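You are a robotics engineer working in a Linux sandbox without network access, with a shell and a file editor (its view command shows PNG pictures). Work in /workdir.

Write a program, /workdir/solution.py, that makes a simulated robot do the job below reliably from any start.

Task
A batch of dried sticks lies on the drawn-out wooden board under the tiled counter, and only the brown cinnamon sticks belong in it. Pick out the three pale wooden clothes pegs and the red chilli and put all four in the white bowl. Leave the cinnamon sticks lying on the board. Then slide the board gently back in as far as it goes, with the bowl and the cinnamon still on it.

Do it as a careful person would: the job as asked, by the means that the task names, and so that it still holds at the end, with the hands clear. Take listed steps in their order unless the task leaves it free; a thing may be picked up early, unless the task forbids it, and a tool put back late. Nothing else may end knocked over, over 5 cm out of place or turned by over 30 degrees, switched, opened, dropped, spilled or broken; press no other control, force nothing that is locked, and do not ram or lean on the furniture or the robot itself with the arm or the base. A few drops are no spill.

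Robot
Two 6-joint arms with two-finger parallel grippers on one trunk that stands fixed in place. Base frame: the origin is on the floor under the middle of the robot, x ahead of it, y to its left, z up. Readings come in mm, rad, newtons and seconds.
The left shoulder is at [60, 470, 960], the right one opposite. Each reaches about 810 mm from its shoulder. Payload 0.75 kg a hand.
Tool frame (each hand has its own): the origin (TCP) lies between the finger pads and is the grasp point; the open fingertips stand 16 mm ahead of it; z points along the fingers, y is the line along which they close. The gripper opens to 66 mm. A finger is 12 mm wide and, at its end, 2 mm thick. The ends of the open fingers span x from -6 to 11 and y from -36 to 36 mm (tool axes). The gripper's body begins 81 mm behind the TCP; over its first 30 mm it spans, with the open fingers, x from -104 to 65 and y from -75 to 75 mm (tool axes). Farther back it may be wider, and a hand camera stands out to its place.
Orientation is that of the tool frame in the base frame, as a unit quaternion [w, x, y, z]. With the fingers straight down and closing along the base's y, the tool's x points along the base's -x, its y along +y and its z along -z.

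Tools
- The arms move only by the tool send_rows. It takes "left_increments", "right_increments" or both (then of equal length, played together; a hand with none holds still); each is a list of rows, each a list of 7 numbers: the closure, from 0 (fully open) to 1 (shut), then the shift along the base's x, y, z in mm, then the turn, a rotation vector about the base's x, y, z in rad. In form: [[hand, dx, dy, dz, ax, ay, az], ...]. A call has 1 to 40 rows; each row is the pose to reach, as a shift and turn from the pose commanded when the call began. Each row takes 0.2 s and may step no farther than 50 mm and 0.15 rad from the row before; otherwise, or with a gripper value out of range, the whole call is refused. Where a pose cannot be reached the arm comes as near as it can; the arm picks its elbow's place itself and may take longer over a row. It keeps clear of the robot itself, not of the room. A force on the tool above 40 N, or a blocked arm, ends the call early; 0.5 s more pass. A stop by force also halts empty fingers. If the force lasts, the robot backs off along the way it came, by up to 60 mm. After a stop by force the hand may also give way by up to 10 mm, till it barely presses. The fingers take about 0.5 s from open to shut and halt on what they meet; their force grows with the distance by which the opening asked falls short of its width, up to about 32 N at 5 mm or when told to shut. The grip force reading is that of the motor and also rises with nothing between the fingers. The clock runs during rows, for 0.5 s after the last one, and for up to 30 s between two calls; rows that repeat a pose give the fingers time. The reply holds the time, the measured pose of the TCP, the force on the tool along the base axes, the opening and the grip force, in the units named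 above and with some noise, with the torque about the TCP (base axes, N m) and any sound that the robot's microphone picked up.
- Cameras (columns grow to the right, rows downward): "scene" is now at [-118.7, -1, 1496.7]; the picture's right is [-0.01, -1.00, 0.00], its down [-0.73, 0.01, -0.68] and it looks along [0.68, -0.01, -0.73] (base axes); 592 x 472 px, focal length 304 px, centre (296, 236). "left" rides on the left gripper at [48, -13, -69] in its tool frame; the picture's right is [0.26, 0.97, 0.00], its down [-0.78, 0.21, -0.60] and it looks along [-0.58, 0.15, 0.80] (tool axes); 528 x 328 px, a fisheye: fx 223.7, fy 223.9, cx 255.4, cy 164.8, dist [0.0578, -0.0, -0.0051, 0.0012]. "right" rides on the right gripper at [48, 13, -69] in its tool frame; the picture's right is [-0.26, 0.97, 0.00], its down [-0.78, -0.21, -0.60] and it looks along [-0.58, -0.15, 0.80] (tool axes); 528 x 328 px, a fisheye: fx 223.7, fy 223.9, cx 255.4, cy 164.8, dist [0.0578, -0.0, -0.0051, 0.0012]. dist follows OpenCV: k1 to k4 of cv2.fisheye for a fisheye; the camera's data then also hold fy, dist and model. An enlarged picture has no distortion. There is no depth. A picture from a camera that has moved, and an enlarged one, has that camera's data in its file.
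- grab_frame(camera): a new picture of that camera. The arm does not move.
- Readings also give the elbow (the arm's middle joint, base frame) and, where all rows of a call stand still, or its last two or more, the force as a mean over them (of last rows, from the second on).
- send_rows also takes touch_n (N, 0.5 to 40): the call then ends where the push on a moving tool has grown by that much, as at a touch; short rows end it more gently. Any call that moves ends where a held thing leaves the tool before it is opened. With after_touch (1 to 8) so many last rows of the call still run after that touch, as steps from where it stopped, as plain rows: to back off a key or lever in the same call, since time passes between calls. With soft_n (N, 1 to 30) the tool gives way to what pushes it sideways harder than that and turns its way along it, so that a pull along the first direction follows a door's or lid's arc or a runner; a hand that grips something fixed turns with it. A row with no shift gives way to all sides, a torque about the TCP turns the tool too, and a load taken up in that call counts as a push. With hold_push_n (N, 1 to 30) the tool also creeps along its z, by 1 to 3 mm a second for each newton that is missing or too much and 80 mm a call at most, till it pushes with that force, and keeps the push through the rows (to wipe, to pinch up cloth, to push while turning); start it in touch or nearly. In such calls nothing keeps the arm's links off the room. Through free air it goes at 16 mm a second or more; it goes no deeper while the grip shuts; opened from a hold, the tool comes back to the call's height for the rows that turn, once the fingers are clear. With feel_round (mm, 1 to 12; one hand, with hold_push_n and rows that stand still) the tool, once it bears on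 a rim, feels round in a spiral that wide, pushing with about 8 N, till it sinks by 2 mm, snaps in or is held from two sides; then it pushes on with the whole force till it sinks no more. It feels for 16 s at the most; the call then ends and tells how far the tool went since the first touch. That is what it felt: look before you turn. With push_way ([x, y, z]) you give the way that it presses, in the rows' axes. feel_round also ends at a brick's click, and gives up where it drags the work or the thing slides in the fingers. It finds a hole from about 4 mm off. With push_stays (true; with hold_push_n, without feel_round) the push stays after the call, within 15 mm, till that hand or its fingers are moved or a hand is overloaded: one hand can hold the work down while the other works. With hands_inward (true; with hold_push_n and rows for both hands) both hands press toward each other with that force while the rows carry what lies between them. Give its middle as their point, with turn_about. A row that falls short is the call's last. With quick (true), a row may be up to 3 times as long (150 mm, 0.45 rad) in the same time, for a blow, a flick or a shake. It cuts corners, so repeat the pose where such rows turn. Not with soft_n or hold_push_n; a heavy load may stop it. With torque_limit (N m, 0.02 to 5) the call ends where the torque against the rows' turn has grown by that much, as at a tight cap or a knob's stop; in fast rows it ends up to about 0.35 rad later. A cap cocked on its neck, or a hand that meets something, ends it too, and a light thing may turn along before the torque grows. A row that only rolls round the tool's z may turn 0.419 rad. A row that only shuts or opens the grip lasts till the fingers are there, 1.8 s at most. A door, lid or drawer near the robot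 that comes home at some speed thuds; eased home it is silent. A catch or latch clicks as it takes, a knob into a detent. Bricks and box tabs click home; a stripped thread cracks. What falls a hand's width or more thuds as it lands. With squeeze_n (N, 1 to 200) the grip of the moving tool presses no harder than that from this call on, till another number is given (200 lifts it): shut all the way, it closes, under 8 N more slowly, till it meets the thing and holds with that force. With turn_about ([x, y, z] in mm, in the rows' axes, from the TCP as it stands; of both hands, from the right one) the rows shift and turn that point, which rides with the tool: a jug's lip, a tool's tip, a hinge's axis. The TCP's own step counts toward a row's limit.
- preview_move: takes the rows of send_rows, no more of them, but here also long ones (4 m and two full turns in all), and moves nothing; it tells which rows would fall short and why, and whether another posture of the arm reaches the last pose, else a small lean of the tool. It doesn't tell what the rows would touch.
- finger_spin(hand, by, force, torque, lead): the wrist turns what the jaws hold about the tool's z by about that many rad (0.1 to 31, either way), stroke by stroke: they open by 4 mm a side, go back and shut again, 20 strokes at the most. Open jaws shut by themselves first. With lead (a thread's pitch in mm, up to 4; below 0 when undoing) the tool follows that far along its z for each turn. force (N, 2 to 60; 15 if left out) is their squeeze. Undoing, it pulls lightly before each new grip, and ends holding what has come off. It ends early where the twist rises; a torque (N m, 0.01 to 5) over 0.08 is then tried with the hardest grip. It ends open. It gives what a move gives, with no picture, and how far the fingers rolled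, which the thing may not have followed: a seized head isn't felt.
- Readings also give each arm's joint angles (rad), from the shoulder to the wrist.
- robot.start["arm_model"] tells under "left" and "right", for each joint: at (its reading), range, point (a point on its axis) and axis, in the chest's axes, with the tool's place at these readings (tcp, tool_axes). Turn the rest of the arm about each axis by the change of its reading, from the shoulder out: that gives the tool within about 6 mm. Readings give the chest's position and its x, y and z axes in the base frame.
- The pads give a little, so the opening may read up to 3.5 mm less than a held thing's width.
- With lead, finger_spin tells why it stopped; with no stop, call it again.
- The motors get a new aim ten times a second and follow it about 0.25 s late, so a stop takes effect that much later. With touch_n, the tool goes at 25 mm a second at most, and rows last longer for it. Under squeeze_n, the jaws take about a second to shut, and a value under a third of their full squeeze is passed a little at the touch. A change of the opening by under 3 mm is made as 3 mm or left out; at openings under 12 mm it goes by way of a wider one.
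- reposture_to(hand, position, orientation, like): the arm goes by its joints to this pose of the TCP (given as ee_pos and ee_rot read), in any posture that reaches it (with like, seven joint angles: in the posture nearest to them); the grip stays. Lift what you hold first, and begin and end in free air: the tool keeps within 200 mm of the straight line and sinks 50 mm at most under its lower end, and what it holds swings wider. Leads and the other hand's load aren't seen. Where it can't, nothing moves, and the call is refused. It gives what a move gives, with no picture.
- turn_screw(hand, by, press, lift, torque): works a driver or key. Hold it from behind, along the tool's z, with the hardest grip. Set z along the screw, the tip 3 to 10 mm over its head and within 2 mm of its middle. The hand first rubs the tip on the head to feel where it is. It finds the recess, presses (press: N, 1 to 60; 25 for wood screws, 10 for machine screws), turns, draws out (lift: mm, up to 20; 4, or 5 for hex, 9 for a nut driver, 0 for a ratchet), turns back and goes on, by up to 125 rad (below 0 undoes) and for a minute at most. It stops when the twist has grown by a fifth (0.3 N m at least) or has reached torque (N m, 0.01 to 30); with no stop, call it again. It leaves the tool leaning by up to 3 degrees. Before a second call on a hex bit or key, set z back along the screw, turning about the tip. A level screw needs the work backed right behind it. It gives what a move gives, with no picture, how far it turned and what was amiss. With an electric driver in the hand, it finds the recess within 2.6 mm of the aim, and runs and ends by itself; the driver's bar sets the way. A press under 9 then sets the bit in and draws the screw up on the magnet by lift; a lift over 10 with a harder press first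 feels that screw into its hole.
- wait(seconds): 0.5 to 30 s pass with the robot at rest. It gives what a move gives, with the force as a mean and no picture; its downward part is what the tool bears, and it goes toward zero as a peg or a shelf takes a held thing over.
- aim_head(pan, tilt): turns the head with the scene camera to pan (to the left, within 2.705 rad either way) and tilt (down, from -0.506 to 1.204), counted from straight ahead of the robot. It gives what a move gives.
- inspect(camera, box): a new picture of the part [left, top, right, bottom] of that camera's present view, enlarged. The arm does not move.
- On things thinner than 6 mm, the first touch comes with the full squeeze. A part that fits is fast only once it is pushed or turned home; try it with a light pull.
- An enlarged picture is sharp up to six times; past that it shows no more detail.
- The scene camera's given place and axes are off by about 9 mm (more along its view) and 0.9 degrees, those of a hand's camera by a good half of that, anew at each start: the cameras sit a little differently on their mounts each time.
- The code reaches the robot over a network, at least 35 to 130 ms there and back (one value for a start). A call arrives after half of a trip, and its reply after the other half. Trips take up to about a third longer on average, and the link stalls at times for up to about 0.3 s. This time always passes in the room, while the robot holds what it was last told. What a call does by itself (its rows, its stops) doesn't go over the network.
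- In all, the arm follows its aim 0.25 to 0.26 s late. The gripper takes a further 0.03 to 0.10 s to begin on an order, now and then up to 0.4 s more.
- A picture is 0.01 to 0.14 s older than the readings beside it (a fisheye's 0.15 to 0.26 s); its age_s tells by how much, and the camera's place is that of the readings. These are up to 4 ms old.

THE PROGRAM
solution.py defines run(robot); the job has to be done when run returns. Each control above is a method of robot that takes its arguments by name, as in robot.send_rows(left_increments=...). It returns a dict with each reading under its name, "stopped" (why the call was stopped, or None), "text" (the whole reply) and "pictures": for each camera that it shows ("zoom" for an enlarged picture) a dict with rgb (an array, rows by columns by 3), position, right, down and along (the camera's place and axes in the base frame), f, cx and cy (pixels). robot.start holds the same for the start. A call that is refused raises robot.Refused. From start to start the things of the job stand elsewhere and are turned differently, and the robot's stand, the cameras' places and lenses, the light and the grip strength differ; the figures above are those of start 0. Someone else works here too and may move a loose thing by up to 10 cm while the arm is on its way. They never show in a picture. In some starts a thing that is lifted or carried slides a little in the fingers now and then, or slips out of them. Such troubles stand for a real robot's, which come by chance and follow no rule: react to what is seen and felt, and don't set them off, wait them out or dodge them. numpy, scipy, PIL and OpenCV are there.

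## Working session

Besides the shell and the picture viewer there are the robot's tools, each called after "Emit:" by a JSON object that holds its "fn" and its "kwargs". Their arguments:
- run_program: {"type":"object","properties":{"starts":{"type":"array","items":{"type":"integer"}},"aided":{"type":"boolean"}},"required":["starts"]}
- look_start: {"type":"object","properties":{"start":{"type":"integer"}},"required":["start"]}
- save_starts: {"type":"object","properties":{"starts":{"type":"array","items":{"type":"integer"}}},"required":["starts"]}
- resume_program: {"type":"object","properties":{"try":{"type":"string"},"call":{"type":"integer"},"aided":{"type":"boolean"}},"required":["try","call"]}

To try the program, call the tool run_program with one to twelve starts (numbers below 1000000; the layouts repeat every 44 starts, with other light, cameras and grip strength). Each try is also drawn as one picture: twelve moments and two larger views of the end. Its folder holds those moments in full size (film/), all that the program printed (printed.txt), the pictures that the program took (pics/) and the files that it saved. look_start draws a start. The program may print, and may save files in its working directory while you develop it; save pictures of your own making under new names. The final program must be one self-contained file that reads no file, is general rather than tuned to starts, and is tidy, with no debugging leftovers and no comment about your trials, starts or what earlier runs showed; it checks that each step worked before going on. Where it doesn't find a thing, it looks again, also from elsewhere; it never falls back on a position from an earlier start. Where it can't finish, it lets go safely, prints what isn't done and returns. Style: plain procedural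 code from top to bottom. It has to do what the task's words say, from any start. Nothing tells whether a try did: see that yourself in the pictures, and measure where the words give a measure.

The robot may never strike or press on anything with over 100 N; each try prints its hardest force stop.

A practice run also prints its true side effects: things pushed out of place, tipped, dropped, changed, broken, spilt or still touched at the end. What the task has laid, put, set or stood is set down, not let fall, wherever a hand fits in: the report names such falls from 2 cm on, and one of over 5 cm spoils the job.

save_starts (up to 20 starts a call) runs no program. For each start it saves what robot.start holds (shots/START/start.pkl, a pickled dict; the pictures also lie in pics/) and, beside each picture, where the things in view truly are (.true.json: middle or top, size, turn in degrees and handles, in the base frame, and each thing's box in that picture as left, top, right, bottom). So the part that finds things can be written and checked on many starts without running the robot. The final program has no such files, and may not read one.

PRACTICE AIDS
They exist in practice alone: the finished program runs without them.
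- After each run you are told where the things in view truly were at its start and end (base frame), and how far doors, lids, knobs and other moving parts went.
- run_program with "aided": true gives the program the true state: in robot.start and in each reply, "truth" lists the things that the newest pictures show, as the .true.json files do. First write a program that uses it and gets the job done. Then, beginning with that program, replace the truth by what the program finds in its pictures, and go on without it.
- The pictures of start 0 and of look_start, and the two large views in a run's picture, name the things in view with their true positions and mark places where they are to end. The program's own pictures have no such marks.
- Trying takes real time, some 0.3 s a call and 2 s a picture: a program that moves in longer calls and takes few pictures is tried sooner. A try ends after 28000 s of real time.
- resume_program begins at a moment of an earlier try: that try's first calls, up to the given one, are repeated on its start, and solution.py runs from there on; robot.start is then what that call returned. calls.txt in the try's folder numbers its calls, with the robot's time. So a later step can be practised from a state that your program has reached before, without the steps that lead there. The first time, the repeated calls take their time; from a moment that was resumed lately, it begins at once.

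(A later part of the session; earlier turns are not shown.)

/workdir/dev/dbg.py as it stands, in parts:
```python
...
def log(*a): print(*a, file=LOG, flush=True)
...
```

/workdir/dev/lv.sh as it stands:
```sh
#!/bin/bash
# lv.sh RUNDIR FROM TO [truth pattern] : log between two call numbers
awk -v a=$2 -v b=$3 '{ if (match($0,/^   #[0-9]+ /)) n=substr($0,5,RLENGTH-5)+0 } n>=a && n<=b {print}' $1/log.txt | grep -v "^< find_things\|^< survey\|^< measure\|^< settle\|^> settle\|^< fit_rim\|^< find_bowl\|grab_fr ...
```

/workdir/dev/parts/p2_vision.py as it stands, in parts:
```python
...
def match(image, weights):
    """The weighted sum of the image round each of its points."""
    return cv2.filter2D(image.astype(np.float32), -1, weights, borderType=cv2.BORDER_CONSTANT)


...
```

Emit:
{"fn": "run_program", "kwargs": {"starts": [440,441,442,443,444,445,446,447,448,449,450,451], "aided": true}}

```text
start 440: the program ran to its end; ended at 341 s after 215 calls; force stops 0; side effects: none; picture: runs/037_start440/film.png
truly, at the start (base frame, mm): dried chilli middle [490.0, 126.0, 806.0], turned -116.0 degrees; soup bowl middle [662.0, 153.0, 830.0], turned -45.0 degrees; dolly peg middle [488.0, 216.0, 805.0], turned -34.0 degrees; dolly peg middle [598.0, 301.0, 805.0], turned -45.0 degrees; dolly peg middle [684.0, -110.0, 805.0], turned -10.0 degrees; pull-out board middle [728.0, 215.0, 786.0], slid to 200.0 (shut 0.0, open 200.0)
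truly, at the end (base frame, mm): dried chilli middle [694.0, 183.0, 810.0], turned -27.0 degrees; soup bowl middle [692.0, 182.0, 830.0], turned -43.0 degrees; dolly peg middle [692.0, 184.0, 822.0], turned -25.0 degrees; dolly peg middle [691.0, 187.0, 833.0], turned -24.0 degrees; dolly peg middle [692.0, 173.0, 840.0], turned 48.0 degrees; pull-out board middle [929.0, 415.0, 786.0], slid to -83.7 (shut 0.0, open 200.0)
truly, parts that move: pull-out board slides from 0 (shut) to 200 (open) mm: 200 at the start, -83.7 to 200 on the way, -83.7 at the end
The board is in as far as the bowl allows, about 34 mm short of its own stop.
calls 215 clock 340.8 real 959

start 441: the program ran to its end; ended at 434 s after 267 calls; force stops 0; side effects: none; picture: runs/037_start441/film.png
truly, at the start (base frame, mm): dried chilli middle [487.0, 46.0, 806.0], turned 46.0 degrees; soup bowl middle [615.0, -48.0, 830.0], turned 54.0 degrees; dolly peg middle [501.0, 117.0, 805.0], turned -38.0 degrees; dolly peg middle [593.0, 91.0, 805.0], turned 49.0 degrees; dolly peg middle [706.0, -169.0, 805.0], turned -45.0 degrees; pull-out board middle [763.0, 179.0, 786.0], slid to 200.0 (shut 0.0, open 200.0)
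truly, at the end (base frame, mm): dried chilli middle [805.0, 141.0, 810.0], turned 37.0 degrees; soup bowl middle [801.0, 142.0, 830.0], turned 56.0 degrees; dolly peg middle [800.0, 141.0, 822.0], turned -149.0 degrees; dolly peg middle [798.0, 138.0, 833.0], turned -142.0 degrees; dolly peg middle [791.0, 133.0, 844.0], turned 39.0 degrees; pull-out board middle [982.0, 397.0, 786.0], slid to -108.5 (shut 0.0, open 200.0)
truly, parts that move: pull-out board slides from 0 (shut) to 200 (open) mm: 200 at the start, -108.5 to 200 on the way, -108.5 at the end
#87 lay_on_board None
#148 lay_on_board None
calls 267 clock 433.7 real 1236

start 442: the program ran to its end; ended at 323 s after 210 calls; force stops 0; side effects: none; picture: runs/037_start442/film.png
truly, at the start (base frame, mm): dried chilli middle [386.0, 109.0, 806.0], turned -37.0 degrees; soup bowl middle [620.0, 111.0, 830.0], turned -45.0 degrees; dolly peg middle [443.0, 199.0, 805.0], turned -135.0 degrees; dolly peg middle [556.0, 260.0, 805.0], turned -45.0 degrees; dolly peg middle [600.0, -68.0, 805.0], turned -107.0 degrees; pull-out board middle [693.0, 179.0, 786.0], slid to 200.0 (shut 0.0, open 200.0)
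truly, at the end (base frame, mm): dried chilli middle [648.0, 152.0, 810.0], turned -37.0 degrees; soup bowl middle [644.0, 149.0, 830.0], turned -38.0 degrees; dolly peg middle [649.0, 154.0, 823.0], turned -42.0 degrees; dolly peg middle [634.0, 150.0, 820.0], turned -42.0 degrees; dolly peg middle [647.0, 142.0, 832.0], turned -125.0 degrees; pull-out board middle [888.0, 374.0, 786.0], slid to -75.8 (shut 0.0, open 200.0)
truly, parts that move: pull-out board slides from 0 (shut) to 200 (open) mm: 200 at the start, -75.8 to 200 on the way, -75.8 at the end
The board is in as far as the bowl allows, about 48 mm short of its own stop.
calls 210 clock 322.4 real 976

start 443: the program ran to its end; ended at 305 s after 204 calls; force stops 0; side effects: none; picture: runs/037_start443/film.png
truly, at the start (base frame, mm): dried chilli middle [460.0, 78.0, 806.0], turned -137.0 degrees; soup bowl middle [558.0, -30.0, 830.0], turned 144.0 degrees; dolly peg middle [428.0, 114.0, 805.0], turned 21.0 degrees; dolly peg middle [554.0, 187.0, 805.0], turned -45.0 degrees; dolly peg middle [695.0, -170.0, 805.0], turned 140.0 degrees; pull-out board middle [728.0, 144.0, 786.0], slid to 200.0 (shut 0.0, open 200.0)
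truly, at the end (base frame, mm): dried chilli middle [734.0, 140.0, 810.0], turned -142.0 degrees; soup bowl middle [733.0, 140.0, 830.0], turned 143.0 degrees; dolly peg middle [730.0, 143.0, 822.0], turned 42.0 degrees; dolly peg middle [714.0, 123.0, 832.0], turned -47.0 degrees; dolly peg middle [731.0, 150.0, 839.0], turned -131.0 degrees; pull-out board middle [925.0, 341.0, 786.0], slid to -78.7 (shut 0.0, open 200.0)
truly, parts that move: pull-out board slides from 0 (shut) to 200 (open) mm: 200 at the start, -78.7 to 200 on the way, -78.7 at the end
The board is in as far as the bowl allows, about 38 mm short of its own stop.
calls 204 clock 304.9 real 887

start 444: the program ran to its end; ended at 431 s after 283 calls; force stops 0; side effects: none; picture: runs/037_start444/film.png
truly, at the start (base frame, mm): dried chilli middle [452.0, 26.0, 806.0], turned 59.0 degrees; soup bowl middle [624.0, 45.0, 830.0], turned 37.0 degrees; dolly peg middle [550.0, 182.0, 805.0], turned -45.0 degrees; dolly peg middle [585.0, 218.0, 805.0], turned -45.0 degrees; dolly peg middle [670.0, -146.0, 805.0], turned -109.0 degrees; pull-out board middle [728.0, 144.0, 786.0], slid to 200.0 (shut 0.0, open 200.0)
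truly, at the end (base frame, mm): dried chilli middle [655.0, 90.0, 810.0], turned 167.0 degrees; soup bowl middle [653.0, 81.0, 830.0], turned 44.0 degrees; dolly peg middle [650.0, 83.0, 823.0], turned -42.0 degrees; dolly peg middle [659.0, 91.0, 823.0], turned -42.0 degrees; dolly peg middle [640.0, 78.0, 820.0], turned -42.0 degrees; pull-out board middle [890.0, 306.0, 786.0], slid to -28.8 (shut 0.0, open 200.0)
truly, parts that move: pull-out board slides from 0 (shut) to 200 (open) mm: 200 at the start, -28.8 to 200 on the way, -28.8 at the end
#121 put_in_bowl False
#130 lay_on_board None
The board is in as far as the bowl allows, about 91 mm short of its own stop.
calls 283 clock 430.9 real 1251

start 445: the program ran to its end; ended at 309 s after 200 calls; force stops 0; side effects: none; picture: runs/037_start445/film.png
truly, at the start (base frame, mm): dried chilli middle [511.0, -68.0, 806.0], turned 122.0 degrees; soup bowl middle [622.0, -16.0, 830.0], turned 35.0 degrees; dolly peg middle [520.0, 151.0, 805.0], turned -24.0 degrees; dolly peg middle [426.0, 127.0, 805.0], turned 144.0 degrees; dolly peg middle [671.0, -202.0, 805.0], turned -59.0 degrees; pull-out board middle [728.0, 144.0, 786.0], slid to 200.0 (shut 0.0, open 200.0)
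truly, at the end (base frame, mm): dried chilli middle [750.0, 123.0, 810.0], turned -132.0 degrees; soup bowl middle [749.0, 125.0, 830.0], turned 44.0 degrees; dolly peg middle [750.0, 129.0, 832.0], turned -12.0 degrees; dolly peg middle [742.0, 132.0, 840.0], turned 160.0 degrees; dolly peg middle [754.0, 121.0, 822.0], turned 48.0 degrees; pull-out board middle [891.0, 307.0, 786.0], slid to -30.6 (shut 0.0, open 200.0)
truly, parts that move: pull-out board slides from 0 (shut) to 200 (open) mm: 200 at the start, -30.6 to 200 on the way, -30.6 at the end
The board is in as far as the bowl allows, about 91 mm short of its own stop.
calls 200 clock 308.8 real 948

start 446: the program ran to its end; ended at 296 s after 188 calls; force stops 0; side effects: dried chilli was let fall 3 cm into its place; picture: runs/037_start446/film.png
truly, at the start (base frame, mm): dried chilli middle [418.0, 23.0, 806.0], turned 150.0 degrees; soup bowl middle [605.0, 9.0, 830.0], turned 47.0 degrees; dolly peg middle [448.0, 178.0, 805.0], turned 59.0 degrees; dolly peg middle [461.0, 68.0, 805.0], turned -61.0 degrees; dolly peg middle [624.0, -158.0, 805.0], turned -49.0 degrees; pull-out board middle [693.0, 179.0, 786.0], slid to 200.0 (shut 0.0, open 200.0); cinnamon stick middle [669.0, -132.0, 804.0], turned -45.0 degrees
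truly, at the end (base frame, mm): dried chilli middle [739.0, 132.0, 810.0], turned -152.0 degrees; soup bowl middle [737.0, 136.0, 830.0], turned 34.0 degrees; dolly peg middle [744.0, 140.0, 822.0], turned -54.0 degrees; dolly peg middle [741.0, 148.0, 833.0], turned -44.0 degrees; dolly peg middle [735.0, 130.0, 838.0], turned 31.0 degrees; pull-out board middle [847.0, 334.0, 786.0], slid to -18.8 (shut 0.0, open 200.0)
truly, parts that move: pull-out board slides from 0 (shut) to 200 (open) mm: 200 at the start, -18.8 to 200 on the way, -18.8 at the end
The board is in as far as the bowl allows, about 100 mm short of its own stop.
calls 188 clock 296.1 real 907

start 447: the program ran to its end; ended at 404 s after 272 calls; force stops 0; side effects: none; picture: runs/037_start447/film.png
truly, at the start (base frame, mm): dried chilli middle [460.0, -3.0, 806.0], turned -42.0 degrees; soup bowl middle [623.0, 36.0, 830.0], turned -59.0 degrees; dolly peg middle [400.0, 78.0, 805.0], turned -27.0 degrees; dolly peg middle [530.0, 162.0, 805.0], turned -45.0 degrees; dolly peg middle [535.0, -75.0, 805.0], turned -40.0 degrees; pull-out board middle [728.0, 144.0, 786.0], slid to 200.0 (shut 0.0, open 200.0)
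truly, at the end (base frame, mm): dried chilli middle [665.0, 70.0, 810.0], turned -37.0 degrees; soup bowl middle [659.0, 61.0, 830.0], turned -62.0 degrees; dolly peg middle [666.0, 70.0, 823.0], turned -38.0 degrees; dolly peg middle [653.0, 64.0, 819.0], turned -37.0 degrees; dolly peg middle [648.0, 55.0, 823.0], turned -38.0 degrees; pull-out board middle [883.0, 299.0, 786.0], slid to -19.8 (shut 0.0, open 200.0)
truly, parts that move: pull-out board slides from 0 (shut) to 200 (open) mm: 200 at the start, -19.8 to 200 on the way, -19.8 at the end
The board is in as far as the bowl allows, about 103 mm short of its own stop.
calls 272 clock 404.1 real 1102

start 448: the program ran to its end; ended at 300 s after 192 calls; force stops 0; side effects: none; picture: runs/037_start448/film.png
truly, at the start (base frame, mm): dried chilli middle [434.0, 101.0, 806.0], turned 22.0 degrees; soup bowl middle [540.0, -45.0, 830.0], turned 41.0 degrees; dolly peg middle [471.0, 153.0, 805.0], turned 124.0 degrees; dolly peg middle [528.0, 161.0, 805.0], turned -45.0 degrees; dolly peg middle [665.0, -185.0, 805.0], turned -141.0 degrees; pull-out board middle [728.0, 144.0, 786.0], slid to 200.0 (shut 0.0, open 200.0)
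truly, at the end (base frame, mm): dried chilli middle [725.0, 150.0, 810.0], turned 52.0 degrees; soup bowl middle [723.0, 150.0, 830.0], turned 49.0 degrees; dolly peg middle [718.0, 155.0, 841.0], turned 138.0 degrees; dolly peg middle [722.0, 149.0, 833.0], turned -41.0 degrees; dolly peg middle [727.0, 145.0, 822.0], turned -135.0 degrees; pull-out board middle [949.0, 365.0, 786.0], slid to -112.5 (shut 0.0, open 200.0)
truly, parts that move: pull-out board slides from 0 (shut) to 200 (open) mm: 200 at the start, -112.5 to 200 on the way, -112.5 at the end
calls 192 clock 300.0 real 923

start 449: the program ran to its end; ended at 418 s after 275 calls; force stops 0; side effects: none; picture: runs/037_start449/film.png
truly, at the start (base frame, mm): dried chilli middle [461.0, 152.0, 806.0], turned -99.0 degrees; soup bowl middle [682.0, 102.0, 830.0], turned -45.0 degrees; dolly peg middle [583.0, 215.0, 805.0], turned -45.0 degrees; dolly peg middle [618.0, 251.0, 805.0], turned -45.0 degrees; dolly peg middle [718.0, -93.0, 805.0], turned 80.0 degrees; pull-out board middle [728.0, 144.0, 786.0], slid to 200.0 (shut 0.0, open 200.0)
truly, at the end (base frame, mm): dried chilli middle [703.0, 133.0, 810.0], turned -12.0 degrees; soup bowl middle [703.0, 140.0, 830.0], turned -27.0 degrees; dolly peg middle [702.0, 138.0, 822.0], turned -26.0 degrees; dolly peg middle [705.0, 138.0, 833.0], turned -17.0 degrees; dolly peg middle [697.0, 131.0, 843.0], turned 63.0 degrees; pull-out board middle [943.0, 360.0, 786.0], slid to -104.3 (shut 0.0, open 200.0)
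truly, parts that move: pull-out board slides from 0 (shut) to 200 (open) mm: 200 at the start, -104.3 to 200 on the way, -104.3 at the end
#12 close_in None
#118 rake None
#138 rake None
The board is in as far as the bowl allows, about 16 mm short of its own stop.
calls 275 clock 417.9 real 1175

start 450: the program ran to its end; ended at 323 s after 213 calls; force stops 0; side effects: dolly peg was let fall 3 cm into its place; picture: runs/037_start450/film.png
truly, at the start (base frame, mm): dried chilli middle [396.0, 37.0, 806.0], turned -17.0 degrees; soup bowl middle [619.0, 30.0, 830.0], turned -57.0 degrees; dolly peg middle [419.0, 127.0, 805.0], turned 113.0 degrees; dolly peg middle [471.0, 197.0, 805.0], turned -34.0 degrees; dolly peg middle [588.0, -152.0, 805.0], turned 93.0 degrees; pull-out board middle [693.0, 179.0, 786.0], slid to 200.0 (shut 0.0, open 200.0)
truly, at the end (base frame, mm): dried chilli middle [639.0, 61.0, 810.0], turned -36.0 degrees; soup bowl middle [644.0, 67.0, 830.0], turned -57.0 degrees; dolly peg middle [639.0, 59.0, 823.0], turned 150.0 degrees; dolly peg middle [645.0, 69.0, 822.0], turned -30.0 degrees; dolly peg middle [638.0, 78.0, 831.0], turned 28.0 degrees; pull-out board middle [842.0, 329.0, 786.0], slid to -11.2 (shut 0.0, open 200.0)
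truly, parts that move: pull-out board slides from 0 (shut) to 200 (open) mm: 200 at the start, -11.2 to 200 on the way, -11.2 at the end
The board is in as far as the bowl allows, about 112 mm short of its own stop.
calls 213 clock 322.5 real 902

start 451: the program ran to its end; ended at 327 s after 214 calls; force stops 0; side effects: none; picture: runs/037_start451/film.png
truly, at the start (base frame, mm): dried chilli middle [404.0, 52.0, 806.0], turned -22.0 degrees; soup bowl middle [547.0, -25.0, 830.0], turned 40.0 degrees; dolly peg middle [477.0, 90.0, 805.0], turned 58.0 degrees; dolly peg middle [514.0, 144.0, 805.0], turned -45.0 degrees; dolly peg middle [634.0, -184.0, 805.0], turned 74.0 degrees; pull-out board middle [728.0, 144.0, 786.0], slid to 200.0 (shut 0.0, open 200.0)
truly, at the end (base frame, mm): dried chilli middle [727.0, 151.0, 810.0], turned 36.0 degrees; soup bowl middle [724.0, 151.0, 830.0], turned 34.0 degrees; dolly peg middle [724.0, 148.0, 822.0], turned 147.0 degrees; dolly peg middle [720.0, 146.0, 833.0], turned -50.0 degrees; dolly peg middle [723.0, 134.0, 841.0], turned 24.0 degrees; pull-out board middle [934.0, 350.0, 786.0], slid to -90.9 (shut 0.0, open 200.0)
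truly, parts that move: pull-out board slides from 0 (shut) to 200 (open) mm: 200 at the start, -90.9 to 200 on the way, -90.9 at the end
#70 close_in None
The board is in as far as the bowl allows, about 30 mm short of its own stop.
calls 214 clock 326.9 real 1032
```

Emit:
{"fn": "run_program", "kwargs": {"starts": [452,453,454,455,456,457,458,459,460,461,462,463], "aided": true}}

```text
start 452: the program ran to its end; ended at 363 s after 235 calls; force stops 0; side effects: dried chilli was let fall 3 cm into its place; picture: runs/038_start452/film.png
truly, at the start (base frame, mm): dried chilli middle [527.0, 49.0, 806.0], turned -147.0 degrees; soup bowl middle [682.0, 102.0, 830.0], turned -45.0 degrees; dolly peg middle [583.0, 215.0, 805.0], turned -45.0 degrees; dolly peg middle [618.0, 250.0, 805.0], turned -45.0 degrees; dolly peg middle [670.0, -64.0, 805.0], turned 98.0 degrees; pull-out board middle [728.0, 144.0, 786.0], slid to 200.0 (shut 0.0, open 200.0)
truly, at the end (base frame, mm): soup bowl middle [718.0, 126.0, 830.0], turned -38.0 degrees; dolly peg middle [716.0, 124.0, 822.0], turned -22.0 degrees; dolly peg middle [709.0, 114.0, 824.0], turned -22.0 degrees; dolly peg middle [700.0, 143.0, 830.0], turned 20.0 degrees; pull-out board middle [948.0, 364.0, 786.0], slid to -111.2 (shut 0.0, open 200.0)
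truly, parts that move: pull-out board slides from 0 (shut) to 200 (open) mm: 200 at the start, -111.2 to 200 on the way, -111.2 at the end
#8 close_in None
#19 close_in None
The board is in as far as the bowl allows, about 11 mm short of its own stop.
calls 235 clock 362.6 real 1095

start 453: the program ran to its end; ended at 321 s after 211 calls; force stops 3, the hardest at 40 N; side effects: none; picture: runs/038_start453/film.png
truly, at the start (base frame, mm): dried chilli middle [401.0, 35.0, 806.0], turned -94.0 degrees; soup bowl middle [534.0, -33.0, 830.0], turned -140.0 degrees; dolly peg middle [433.0, 116.0, 805.0], turned 110.0 degrees; dolly peg middle [510.0, 142.0, 805.0], turned -45.0 degrees; dolly peg middle [628.0, -178.0, 805.0], turned 12.0 degrees; pull-out board middle [728.0, 144.0, 786.0], slid to 200.0 (shut 0.0, open 200.0)
truly, at the end (base frame, mm): dried chilli middle [715.0, 153.0, 810.0], turned -138.0 degrees; soup bowl middle [715.0, 152.0, 830.0], turned -138.0 degrees; dolly peg middle [713.0, 141.0, 832.0], turned 133.0 degrees; dolly peg middle [717.0, 153.0, 833.0], turned -47.0 degrees; dolly peg middle [711.0, 156.0, 822.0], turned 45.0 degrees; pull-out board middle [941.0, 356.0, 786.0], slid to -100.6 (shut 0.0, open 200.0)
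truly, parts that move: pull-out board slides from 0 (shut) to 200 (open) mm: 200 at the start, -100.6 to 200 on the way, -100.6 at the end
#21 stopped in row 3 (right hand): the force on the tool passed its limit at 40 N (the reading
#22 stopped in row 5 (right hand): the force on the tool passed its limit at 40 N (the reading
#24 stopped in row 3 (right hand): the force on the tool passed its limit at 40 N (the reading
The board is in as far as the bowl allows, about 17 mm short of its own stop.
calls 211 clock 320.6 real 969

start 454: the program ran to its end; ended at 319 s after 212 calls; force stops 0; side effects: none; picture: runs/038_start454/film.png
truly, at the start (base frame, mm): dried chilli middle [402.0, 32.0, 806.0], turned 8.0 degrees; soup bowl middle [537.0, 94.0, 830.0], turned 142.0 degrees; dolly peg middle [358.0, 127.0, 805.0], turned -36.0 degrees; dolly peg middle [405.0, 183.0, 805.0], turned -52.0 degrees; dolly peg middle [685.0, -112.0, 805.0], turned -122.0 degrees; pull-out board middle [693.0, 179.0, 786.0], slid to 200.0 (shut 0.0, open 200.0); cinnamon stick middle [595.0, -58.0, 804.0], turned -45.0 degrees; cinnamon stick middle [631.0, -23.0, 804.0], turned -45.0 degrees
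truly, at the end (base frame, mm): dried chilli middle [560.0, 123.0, 810.0], turned -28.0 degrees; soup bowl middle [564.0, 131.0, 830.0], turned 153.0 degrees; dolly peg middle [560.0, 125.0, 822.0], turned -35.0 degrees; dolly peg middle [547.0, 123.0, 831.0], turned -64.0 degrees; dolly peg middle [527.0, 132.0, 836.0], turned -57.0 degrees; pull-out board middle [831.0, 318.0, 786.0], slid to 4.2 (shut 0.0, open 200.0)
truly, parts that move: pull-out board slides from 0 (shut) to 200 (open) mm: 200 at the start, 4.2 to 200 on the way, 4.2 at the end
The board is in as far as the bowl allows, about 123 mm short of its own stop.
calls 212 clock 319.0 real 926

start 455: the program ran to its end; ended at 306 s after 201 calls; force stops 0; side effects: none; picture: runs/038_start455/film.png
truly, at the start (base frame, mm): dried chilli middle [496.0, 180.0, 806.0], turned -153.0 degrees; soup bowl middle [556.0, 38.0, 830.0], turned 52.0 degrees; dolly peg middle [412.0, 163.0, 805.0], turned -137.0 degrees; dolly peg middle [543.0, 246.0, 805.0], turned -45.0 degrees; dolly peg middle [607.0, -103.0, 805.0], turned -162.0 degrees; pull-out board middle [693.0, 179.0, 786.0], slid to 200.0 (shut 0.0, open 200.0)
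truly, at the end (base frame, mm): dried chilli middle [696.0, 179.0, 810.0], turned 142.0 degrees; soup bowl middle [696.0, 177.0, 830.0], turned 53.0 degrees; dolly peg middle [698.0, 179.0, 822.0], turned 139.0 degrees; dolly peg middle [691.0, 183.0, 833.0], turned -43.0 degrees; dolly peg middle [691.0, 171.0, 842.0], turned -131.0 degrees; pull-out board middle [857.0, 343.0, 786.0], slid to -31.9 (shut 0.0, open 200.0)
truly, parts that move: pull-out board slides from 0 (shut) to 200 (open) mm: 200 at the start, -31.9 to 200 on the way, -31.9 at the end
The board is in as far as the bowl allows, about 91 mm short of its own stop.
calls 201 clock 305.9 real 825

start 456: the program ran to its end; ended at 291 s after 193 calls; force stops 0; side effects: none; picture: runs/038_start456/film.png
truly, at the start (base frame, mm): dried chilli middle [519.0, 162.0, 806.0], turned -61.0 degrees; soup bowl middle [573.0, -6.0, 830.0], turned 45.0 degrees; dolly peg middle [431.0, 140.0, 805.0], turned -145.0 degrees; dolly peg middle [576.0, 208.0, 805.0], turned -45.0 degrees; dolly peg middle [672.0, -114.0, 805.0], turned 79.0 degrees; pull-out board middle [763.0, 179.0, 786.0], slid to 200.0 (shut 0.0, open 200.0)
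truly, at the end (base frame, mm): dried chilli middle [751.0, 188.0, 810.0], turned -45.0 degrees; soup bowl middle [749.0, 189.0, 830.0], turned 46.0 degrees; dolly peg middle [742.0, 182.0, 822.0], turned -44.0 degrees; dolly peg middle [748.0, 183.0, 833.0], turned -46.0 degrees; dolly peg middle [753.0, 194.0, 840.0], turned 41.0 degrees; pull-out board middle [976.0, 392.0, 786.0], slid to -101.2 (shut 0.0, open 200.0)
truly, parts that move: pull-out board slides from 0 (shut) to 200 (open) mm: 200 at the start, -101.2 to 200 on the way, -101.2 at the end
The board is in as far as the bowl allows, about 13 mm short of its own stop.
calls 193 clock 290.4 real 813

start 457: the program ran to its end; ended at 325 s after 202 calls; force stops 0; side effects: bowl was pushed out of place; picture: runs/038_start457/film.png
truly, at the start (base frame, mm): dried chilli middle [392.0, 40.0, 806.0], turned -79.0 degrees; soup bowl middle [584.0, 27.0, 830.0], turned 43.0 degrees; dolly peg middle [468.0, 161.0, 805.0], turned 38.0 degrees; dolly peg middle [561.0, 193.0, 805.0], turned -45.0 degrees; dolly peg middle [619.0, -132.0, 805.0], turned 46.0 degrees; pull-out board middle [728.0, 144.0, 786.0], slid to 200.0 (shut 0.0, open 200.0)
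truly, at the end (base frame, mm): dried chilli middle [717.0, 155.0, 810.0], turned -41.0 degrees; soup bowl middle [717.0, 156.0, 830.0], turned 44.0 degrees; dolly peg middle [720.0, 157.0, 822.0], turned -42.0 degrees; dolly peg middle [716.0, 160.0, 833.0], turned -40.0 degrees; dolly peg middle [712.0, 148.0, 841.0], turned 44.0 degrees; pull-out board middle [895.0, 311.0, 786.0], slid to -36.2 (shut 0.0, open 200.0)
truly, parts that move: pull-out board slides from 0 (shut) to 200 (open) mm: 200 at the start, -36.2 to 200 on the way, -36.2 at the end
The board is in as far as the bowl allows, about 84 mm short of its own stop.
calls 202 clock 325.1 real 926

start 458: the program ran to its end; ended at 343 s after 213 calls; force stops 0; side effects: dolly peg was let fall 2 cm into its place; picture: runs/038_start458/film.png
truly, at the start (base frame, mm): dried chilli middle [516.0, 161.0, 806.0], turned 130.0 degrees; soup bowl middle [605.0, 25.0, 830.0], turned -45.0 degrees; dolly peg middle [414.0, 45.0, 805.0], turned 11.0 degrees; dolly peg middle [495.0, 122.0, 805.0], turned 149.0 degrees; dolly peg middle [556.0, -109.0, 805.0], turned 116.0 degrees; pull-out board middle [728.0, 144.0, 786.0], slid to 200.0 (shut 0.0, open 200.0)
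truly, at the end (base frame, mm): dried chilli middle [729.0, 146.0, 810.0], turned 131.0 degrees; soup bowl middle [727.0, 145.0, 830.0], turned -43.0 degrees; dolly peg middle [712.0, 134.0, 826.0], turned -37.0 degrees; dolly peg middle [724.0, 140.0, 822.0], turned 144.0 degrees; dolly peg middle [725.0, 147.0, 833.0], turned 47.0 degrees; pull-out board middle [873.0, 289.0, 786.0], slid to -5.3 (shut 0.0, open 200.0)
truly, parts that move: pull-out board slides from 0 (shut) to 200 (open) mm: 200 at the start, -5.3 to 200 on the way, -5.3 at the end
#8 close_in None
#68 close_in None
The board is in as far as the bowl allows, about 113 mm short of its own stop.
calls 213 clock 342.8 real 989

start 459: the program ran to its end; ended at 333 s after 217 calls; force stops 0; side effects: none; picture: runs/038_start459/film.png
truly, at the start (base frame, mm): dried chilli middle [361.0, 89.0, 806.0], turned -27.0 degrees; soup bowl middle [601.0, 92.0, 830.0], turned -45.0 degrees; dolly peg middle [414.0, 148.0, 805.0], turned -80.0 degrees; dolly peg middle [537.0, 240.0, 805.0], turned -45.0 degrees; dolly peg middle [677.0, -119.0, 805.0], turned -121.0 degrees; pull-out board middle [693.0, 179.0, 786.0], slid to 200.0 (shut 0.0, open 200.0)
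truly, at the end (base frame, mm): dried chilli middle [635.0, 117.0, 810.0], turned -36.0 degrees; soup bowl middle [635.0, 119.0, 830.0], turned -41.0 degrees; dolly peg middle [637.0, 126.0, 823.0], turned -29.0 degrees; dolly peg middle [633.0, 112.0, 822.0], turned -30.0 degrees; dolly peg middle [629.0, 117.0, 833.0], turned -140.0 degrees; pull-out board middle [863.0, 350.0, 786.0], slid to -40.7 (shut 0.0, open 200.0)
truly, parts that move: pull-out board slides from 0 (shut) to 200 (open) mm: 200 at the start, -40.7 to 200 on the way, -40.7 at the end
The board is in as far as the bowl allows, about 79 mm short of its own stop.
calls 217 clock 332.4 real 917

start 460: the program ran to its end; ended at 338 s after 228 calls; force stops 0; side effects: none; picture: runs/038_start460/film.png
truly, at the start (base frame, mm): dried chilli middle [422.0, 32.0, 806.0], turned -24.0 degrees; soup bowl middle [527.0, -53.0, 830.0], turned -45.0 degrees; dolly peg middle [448.0, 120.0, 805.0], turned 39.0 degrees; dolly peg middle [576.0, 85.0, 805.0], turned -131.0 degrees; dolly peg middle [605.0, -187.0, 805.0], turned -45.0 degrees; pull-out board middle [728.0, 144.0, 786.0], slid to 200.0 (shut 0.0, open 200.0); cinnamon stick middle [640.0, -152.0, 804.0], turned -45.0 degrees; cinnamon stick middle [675.0, -117.0, 804.0], turned -45.0 degrees
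truly, at the end (base frame, mm): dried chilli middle [724.0, 141.0, 810.0], turned 45.0 degrees; soup bowl middle [725.0, 144.0, 830.0], turned -45.0 degrees; dolly peg middle [724.0, 143.0, 822.0], turned 45.0 degrees; dolly peg middle [722.0, 141.0, 832.0], turned -49.0 degrees; dolly peg middle [726.0, 145.0, 842.0], turned 45.0 degrees; pull-out board middle [954.0, 370.0, 786.0], slid to -120.0 (shut 0.0, open 200.0)
truly, parts that move: pull-out board slides from 0 (shut) to 200 (open) mm: 200 at the start, -120 to 200 on the way, -120 at the end
calls 228 clock 337.7 real 981

start 461: the program ran to its end; ended at 328 s after 216 calls; force stops 0; side effects: dried chilli was let fall 2 cm into its place; picture: runs/038_start461/film.png
truly, at the start (base frame, mm): dried chilli middle [483.0, 91.0, 806.0], turned 139.0 degrees; soup bowl middle [690.0, 110.0, 830.0], turned -45.0 degrees; dolly peg middle [496.0, 180.0, 805.0], turned 127.0 degrees; dolly peg middle [626.0, 259.0, 805.0], turned -45.0 degrees; dolly peg middle [682.0, -120.0, 805.0], turned 95.0 degrees; pull-out board middle [763.0, 179.0, 786.0], slid to 200.0 (shut 0.0, open 200.0)
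truly, at the end (base frame, mm): dried chilli middle [715.0, 139.0, 810.0], turned 147.0 degrees; soup bowl middle [717.0, 142.0, 830.0], turned -43.0 degrees; dolly peg middle [708.0, 144.0, 833.0], turned 153.0 degrees; dolly peg middle [715.0, 141.0, 822.0], turned -29.0 degrees; dolly peg middle [705.0, 136.0, 843.0], turned 51.0 degrees; pull-out board middle [949.0, 365.0, 786.0], slid to -62.5 (shut 0.0, open 200.0)
truly, parts that move: pull-out board slides from 0 (shut) to 200 (open) mm: 200 at the start, -62.5 to 200 on the way, -62.5 at the end
The board is in as far as the bowl allows, about 52 mm short of its own stop.
calls 216 clock 327.9 real 892

start 462: the program ran to its end; ended at 349 s after 223 calls; force stops 0; side effects: none; picture: runs/038_start462/film.png
truly, at the start (base frame, mm): dried chilli middle [553.0, 0.0, 806.0], turned 165.0 degrees; soup bowl middle [648.0, 69.0, 830.0], turned -45.0 degrees; dolly peg middle [495.0, 105.0, 805.0], turned 123.0 degrees; dolly peg middle [585.0, 217.0, 805.0], turned -45.0 degrees; dolly peg middle [624.0, -102.0, 805.0], turned -149.0 degrees; pull-out board middle [728.0, 144.0, 786.0], slid to 200.0 (shut 0.0, open 200.0)
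truly, at the end (base frame, mm): dried chilli middle [686.0, 99.0, 810.0], turned 141.0 degrees; soup bowl middle [682.0, 95.0, 830.0], turned -45.0 degrees; dolly peg middle [685.0, 86.0, 820.0], turned 143.0 degrees; dolly peg middle [667.0, 87.0, 824.0], turned -42.0 degrees; dolly peg middle [676.0, 99.0, 831.0], turned -143.0 degrees; pull-out board middle [916.0, 331.0, 786.0], slid to -65.2 (shut 0.0, open 200.0)
truly, parts that move: pull-out board slides from 0 (shut) to 200 (open) mm: 200 at the start, -65.2 to 200 on the way, -65.2 at the end
#8 close_in None
#127 close_in None
The board is in as far as the bowl allows, about 52 mm short of its own stop.
calls 223 clock 348.5 real 1022

start 463: the program ran to its end; ended at 415 s after 280 calls; force stops 1, the hardest at 40 N; side effects: none; picture: runs/038_start463/film.png
truly, at the start (base frame, mm): dried chilli middle [437.0, 40.0, 806.0], turned -45.0 degrees; soup bowl middle [560.0, -20.0, 830.0], turned -45.0 degrees; dolly peg middle [461.0, 93.0, 805.0], turned -45.0 degrees; dolly peg middle [625.0, 93.0, 805.0], turned 145.0 degrees; dolly peg middle [654.0, -138.0, 805.0], turned -50.0 degrees; pull-out board middle [763.0, 179.0, 786.0], slid to 200.0 (shut 0.0, open 200.0); cinnamon stick middle [673.0, -119.0, 804.0], turned -45.0 degrees; cinnamon stick middle [709.0, -83.0, 804.0], turned -45.0 degrees
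truly, at the end (base frame, mm): dried chilli middle [755.0, 197.0, 810.0], turned -44.0 degrees; soup bowl middle [750.0, 193.0, 830.0], turned -45.0 degrees; dolly peg middle [752.0, 195.0, 822.0], turned -44.0 degrees; dolly peg middle [746.0, 184.0, 822.0], turned 137.0 degrees; dolly peg middle [751.0, 196.0, 833.0], turned 50.0 degrees; pull-out board middle [990.0, 406.0, 786.0], slid to -120.0 (shut 0.0, open 200.0)
truly, parts that move: pull-out board slides from 0 (shut) to 200 (open) mm: 200 at the start, -120 to 200 on the way, -120 at the end
#21 pick None
#275 stopped in row 6 (left hand): the force on the tool passed its limit at 40 N (the readings
calls 280 clock 414.8 real 1143
```

```bash
cd /workdir; cat dev/lb.sh; for r in 457 454; do echo == $r; dev/lb.sh runs/038_start$r; done
```

```text
#!/bin/bash
# bowl draws of a run
python3 - "$1" <<'PY'
import re,sys
last=None
for l in open(sys.argv[1]+'/log.txt'):
    m=re.search(r'TRUTH.*bowl\[(\d+), (-?\d+), (\d+)\](\S+)',l)
    if m: x,y=int(m[1]),int(m[2]); cur=f"true u{(x+y)*.7071:.0f} v{(y-x)*.7071:.0f} {m[4]}"
    if l.startswith('< survey'):
        m=re.search(r'front=\[\s*(\S+)\s+(\S+).*counter=(\S+) slid=(\S+).*bowl=\[\s*(\S+)\s+(\S+).*bowl_place=\[(.*?)\]',l)
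        if m:
            fx,fy,bx,by=map(float,(m[1],m[2],m[5],m[6])); sv=f"seen u{(bx-fx+by-fy)*.7071:.0f} v{(by-fy-bx+fx)*.7071:.0f} place[{m[7]}] counter {m[3]} slid {m[4]}"
    if l.startswith('< plan_draw'): print(cur,'|',sv,'|',l.strip())
    if l.startswith('< plan_hook') and 'inf' not in l: print('      ',re.sub(r'position=\[.*?\] ','',l.strip()))
    if l.startswith('< sight_bowl None'): print('       sight None')
PY
== 457
true u432 v-394 43.0 | seen u196 v23 place[196.7  20.7] counter 464.27 slid 1.00 | < plan_draw 38.00
       < plan_hook {hand=left rotation=(-59, 35, 0) shift=[-35.6 -36.5  -0. ] cost=1.19}
       < plan_hook {hand=right rotation=(-44, 0, 21) shift=[-35.6 -36.5  -0. ] cost=4.36}
true u403 v-397 42.0 | seen u165 v21 place[196.7  20.7] counter 464.27 slid 1.00 | < plan_draw 8.00
       < plan_hook {hand=left rotation=(-59, 35, 0) shift=[-14.7 -15.   -0. ] cost=1.24}
       < plan_hook {hand=right rotation=(136, 7, -14) shift=[-14.7 -15.   -0. ] cost=1.46}
true u392 v-397 44.0 | seen u156 v21 place[196.7  20.7] counter 465.27 slid 0.00 | < plan_draw None
== 454
true u446 v-315 142.0 | seen u210 v55 place[211.2  53.2] counter 461.79 slid 0.00 | < plan_draw 40.00
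       < plan_hook {hand=left rotation=(-59, 14, 0) shift=[-36.9 -38.1  -0. ] cost=0.53}
       < plan_hook {hand=right rotation=(136, 0, -21) shift=[-36.9 -38.1  -0. ] cost=6.01}
true u409 v-332 121.0 | seen u173 v37 place[211.2  53.2] counter 461.79 slid 0.00 | < plan_draw 124.00
       < plan_hook {hand=left rotation=(-74, 21, 0) shift=[-96.3 -99.5  -0. ] cost=0.73}
       < plan_hook {hand=right rotation=(-59, 0, 14) shift=[-96.3 -99.5  -0. ] cost=2.71}
true u295 v-306 153.0 | seen u60 v64 place[211.2  53.2] counter 461.79 slid 0.00 | < plan_draw None
```

```bash
cd /workdir; W=200 dev/lv.sh runs/038_start463 258 280 | cut -c1-200
```

```text
 #259 t392 l n6 d[17.3 18. -7. ] a[ 0.2 0.3 -0.5] -> [566. 231.4 802.6] F[-28.4 9.8 5.4] op0.0 g2.3 
 TRUTH chilli[702, 144, 810]-44.0T90 bowl[697, 140, 830]-45.0 peg[700, 142, 822]-44.0T7 peg[693, 132, 822]137.0T73 peg[699, 143, 833]50.0T9 board[937, 353, 786]-45.4 stick[845, 60, 805]-38.0T90 stick[
 #261 t394 l n6 d[15.4 20. -6.3] a[0.3 0.7 0.4] -> [582.7 245.9 800.3] F[-26.5 5.4 6.5] op0.0 g1.9 
 TRUTH chilli[718, 160, 810]-44.0T90 bowl[713, 156, 830]-45.0 peg[716, 159, 822]-44.0T7 peg[709, 148, 822]137.0T73 peg[715, 159, 833]50.0T9 board[953, 369, 786]-68.3 stick[862, 76, 805]-38.0T90 stick[
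 #263 t396 l n6 d[14.3 21.1 -4. ] a[0.5 0.8 0.4] -> [598.5 264.7 796.1] F[-26.1 5.6 4.6] op0.0 g2.2 
 TRUTH chilli[735, 177, 810]-44.0T90 bowl[730, 173, 830]-45.0 peg[733, 175, 822]-44.0T7 peg[726, 164, 822]137.0T73 peg[732, 176, 833]50.0T9 board[970, 386, 786]-91.9 stick[878, 93, 805]-38.0T90 stick[
 #265 t398 l n6 d[ 9.8 13.7 0.2] a[0.3 0.1 0.2] -> [607.6 277.5 794.8] F[-21.9 2.1 3.5] op0.0 g2.2 
 TRUTH chilli[745, 187, 810]-44.0T90 bowl[740, 183, 830]-45.0 peg[743, 186, 822]-44.0T7 peg[736, 175, 822]137.0T73 peg[742, 186, 833]50.0T9 board[980, 396, 786]-106.3 stick[889, 103, 805]-38.0T90 stic
 #267 t400 l n6 d[6.4 6.5 1.5] a[-0.1 -0.2 0.1] -> [613.5 283.8 794.8] F[-27.2 4.9 3. ] op0.0 g1.9 
 TRUTH chilli[751, 193, 810]-44.0T90 bowl[746, 189, 830]-45.0 peg[749, 192, 822]-44.0T8 peg[742, 181, 822]137.0T73 peg[748, 192, 833]50.0T9 board[986, 402, 786]-114.9 stick[895, 109, 805]-38.0T90 stic
 #269 t401 l n6 d[3.4 3.1 1.5] a[-0.1 -0.3 0.1] -> [615.8 286.1 794.7] F[-24.1 1.3 3.7] op0.0 g2.2 
 TRUTH chilli[753, 196, 810]-44.0T90 bowl[748, 191, 830]-45.0 peg[751, 194, 822]-44.0T8 peg[744, 183, 822]137.0T73 peg[750, 195, 833]50.0T9 board[988, 404, 786]-118.3 stick[897, 111, 805]-38.0T90 stic
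 #271 t403 l n6 d[3. 2.7 1.6] a[-0. -0.3 -0.2] -> [617.2 287.4 794.5] F[-31.2 3.3 4.5] op0.0 g1.7 
 TRUTH chilli[755, 197, 810]-44.0T90 bowl[750, 193, 830]-45.0 peg[752, 195, 822]-44.0T8 peg[746, 184, 822]137.0T73 peg[751, 196, 833]50.0T9 board[990, 406, 786]-120.0 stick[898, 113, 805]-38.0T90 stic
 #273 t405 l n6 d[2.9 2.7 1.8] a[-0.1 -0.1 -0.2] -> [617.4 287.3 794.5] F[-32.8 1.8 6.1] op0.0 g1.7 
 #275 t407 l n6 d[2.8 2.9 1.8] a[ 0.2 -0.5 0.2] -> [617. 287.3 794.5] F[ 1.1 0.1 -0.4] op0.0 g0.0 stopped in row 6 (left hand): the force on the tool passed its limit at 40 N (the readings are from af
 #277 t409 l n6 d[-42.4 -42.4 0. ] a[ 0. -0.7 0.5] -> [574. 248.2 783.1] F[ 18.7 -10.3 -7.1] op0.0 g0.0 
< push_board True
 #278 t412 l n12 d[-28.6 12.3 155.5] a[0. 0. 0.] -> [548.6 258.4 936.2] F[-3.2 2.5 -9. ] op0.0 g0.1 
 #279 t415 l n12 d[-298.6 181.6 173.8] a[ -4.3 23.7 -14.8] -> [ 256. 435.5 1136.1] F[ 8.7 -2. 7. ] op0.0 g0.0 
 TRUTH chilli[755, 197, 810]-44.0T90 bowl[750, 193, 830]-45.0 peg[752, 195, 822]-44.0T8 peg[746, 184, 822]137.0T73 peg[751, 196, 833]50.0T9 board[990, 406, 786]-120.0
```

```bash
cd /workdir; python3 - <<'EOF'
import re
for r in ('457','454'):
    print('==',r); n=0; last=None
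    for l in open(f'runs/038_start{r}/log.txt'):
        m=re.match(r'   #(\d+) ',l)
        if m: n=int(m[1])
        m=re.search(r'TRUTH.*bowl\[(\d+), (-?\d+), (\d+)\](\S+)',l)
        b=re.search(r'board\[.*?\](\S+)',l)
        if m:
            x,y=int(m[1]),int(m[2]); s=200-float(b[1]) if b else 0
            cur=(round((x+y)*.7071-s),round((y-x)*.7071),m[4])
            if last is None or abs(cur[0]-last[0])>1 or abs(cur[1]-last[1])>1: print(' #',n,'true on board',cur,'slid',round(s)); last=cur
        if l.startswith('< survey'):
            m=re.search(r'front=\[\s*(\S+)\s+(\S+).*counter=(\S+) slid=(\S+).*bowl=\[\s*(\S+)\s+(\S+).*bowl_place=\[(.*?)\]',l)
            fx,fy,bx,by=map(float,(m[1],m[2],m[5],m[6])); print(f"   #{n} seen u{(bx-fx+by-fy)*.7071:.0f} v{(by-fy-bx+fx)*.7071:.0f} place[{m[7]}] counter {m[3]} slid {m[4]}")
        if l.startswith(('< find_bowl','< put_in','< hook_bowl')) and r=='457' and n<60: print('        ',l.strip()[:100])
EOF
```

```text
== 457
 # 3 true on board (432, -394, '43.0') slid 0
         < find_bowl [[592.1  32.3 861. ], 0.92]
   #6 seen u196 v23 place[196.7  20.7] counter 465.27 slid 0.00
         < find_bowl [[590.   18.2 861. ], 0.66]
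         < find_bowl [[589.   21.9 861. ], 0.38]
         < put_in_bowl True
         < find_bowl [[592.   32.3 861. ], 0.90]
   #33 seen u196 v23 place[196.7  20.7] counter 465.27 slid 0.00
         < find_bowl [[587.4  19.  861. ], 0.61]
         < find_bowl [[589.1  21.1 861. ], 0.43]
   #63 seen u196 v23 place[196.7  20.7] counter 465.27 slid 0.00
   #92 seen u197 v23 place[196.7  20.7] counter 465.27 slid 0.00
   #121 seen u196 v23 place[196.7  20.7] counter 464.27 slid 1.00
   #122 seen u196 v23 place[196.7  20.7] counter 464.27 slid 1.00
 # 139 true on board (402, -397, '42.0') slid 1
   #140 seen u165 v21 place[196.7  20.7] counter 464.27 slid 1.00
   #141 seen u165 v21 place[196.7  20.7] counter 464.27 slid 1.00
 # 159 true on board (392, -397, '44.0') slid 1
   #160 seen u155 v21 place[196.7  20.7] counter 464.27 slid 1.00
   #161 seen u156 v21 place[196.7  20.7] counter 465.27 slid 0.00
   #162 seen u156 v21 place[196.7  20.7] counter 465.27 slid 0.00
   #163 seen u155 v21 place[196.7  20.7] counter 464.27 slid 1.00
 # 195 true on board (390, -397, '44.0') slid 228
 # 197 true on board (381, -397, '44.0') slid 236
   #202 seen u145 v17 place[196.7  20.7] counter 228.27 slid 237.00
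== 454
 # 3 true on board (446, -313, '142.0') slid 0
   #6 seen u210 v57 place[211.2  53.2] counter 461.79 slid 0.00
 # 37 true on board (447, -315, '142.0') slid 0
   #38 seen u211 v54 place[211.2  53.2] counter 461.79 slid 0.00
   #70 seen u211 v55 place[211.2  53.2] counter 461.79 slid 0.00
   #98 seen u210 v55 place[211.2  53.2] counter 461.79 slid 0.00
   #130 seen u210 v55 place[211.2  53.2] counter 461.79 slid 0.00
   #131 seen u210 v55 place[211.2  53.2] counter 461.79 slid 0.00
 # 150 true on board (409, -332, '121.0') slid 0
   #151 seen u173 v37 place[211.2  53.2] counter 461.79 slid 0.00
   #152 seen u173 v37 place[211.2  53.2] counter 461.79 slid 0.00
 # 175 true on board (295, -306, '153.0') slid 0
   #176 seen u60 v64 place[211.2  53.2] counter 461.79 slid 0.00
   #177 seen u60 v64 place[211.2  53.2] counter 461.79 slid 0.00
   #178 seen u59 v64 place[211.2  53.2] counter 461.79 slid 0.00
   #179 seen u59 v64 place[211.2  53.2] counter 461.79 slid 0.00
   #212 seen u60 v61 place[211.2  53.2] counter 266.79 slid 195.00
```

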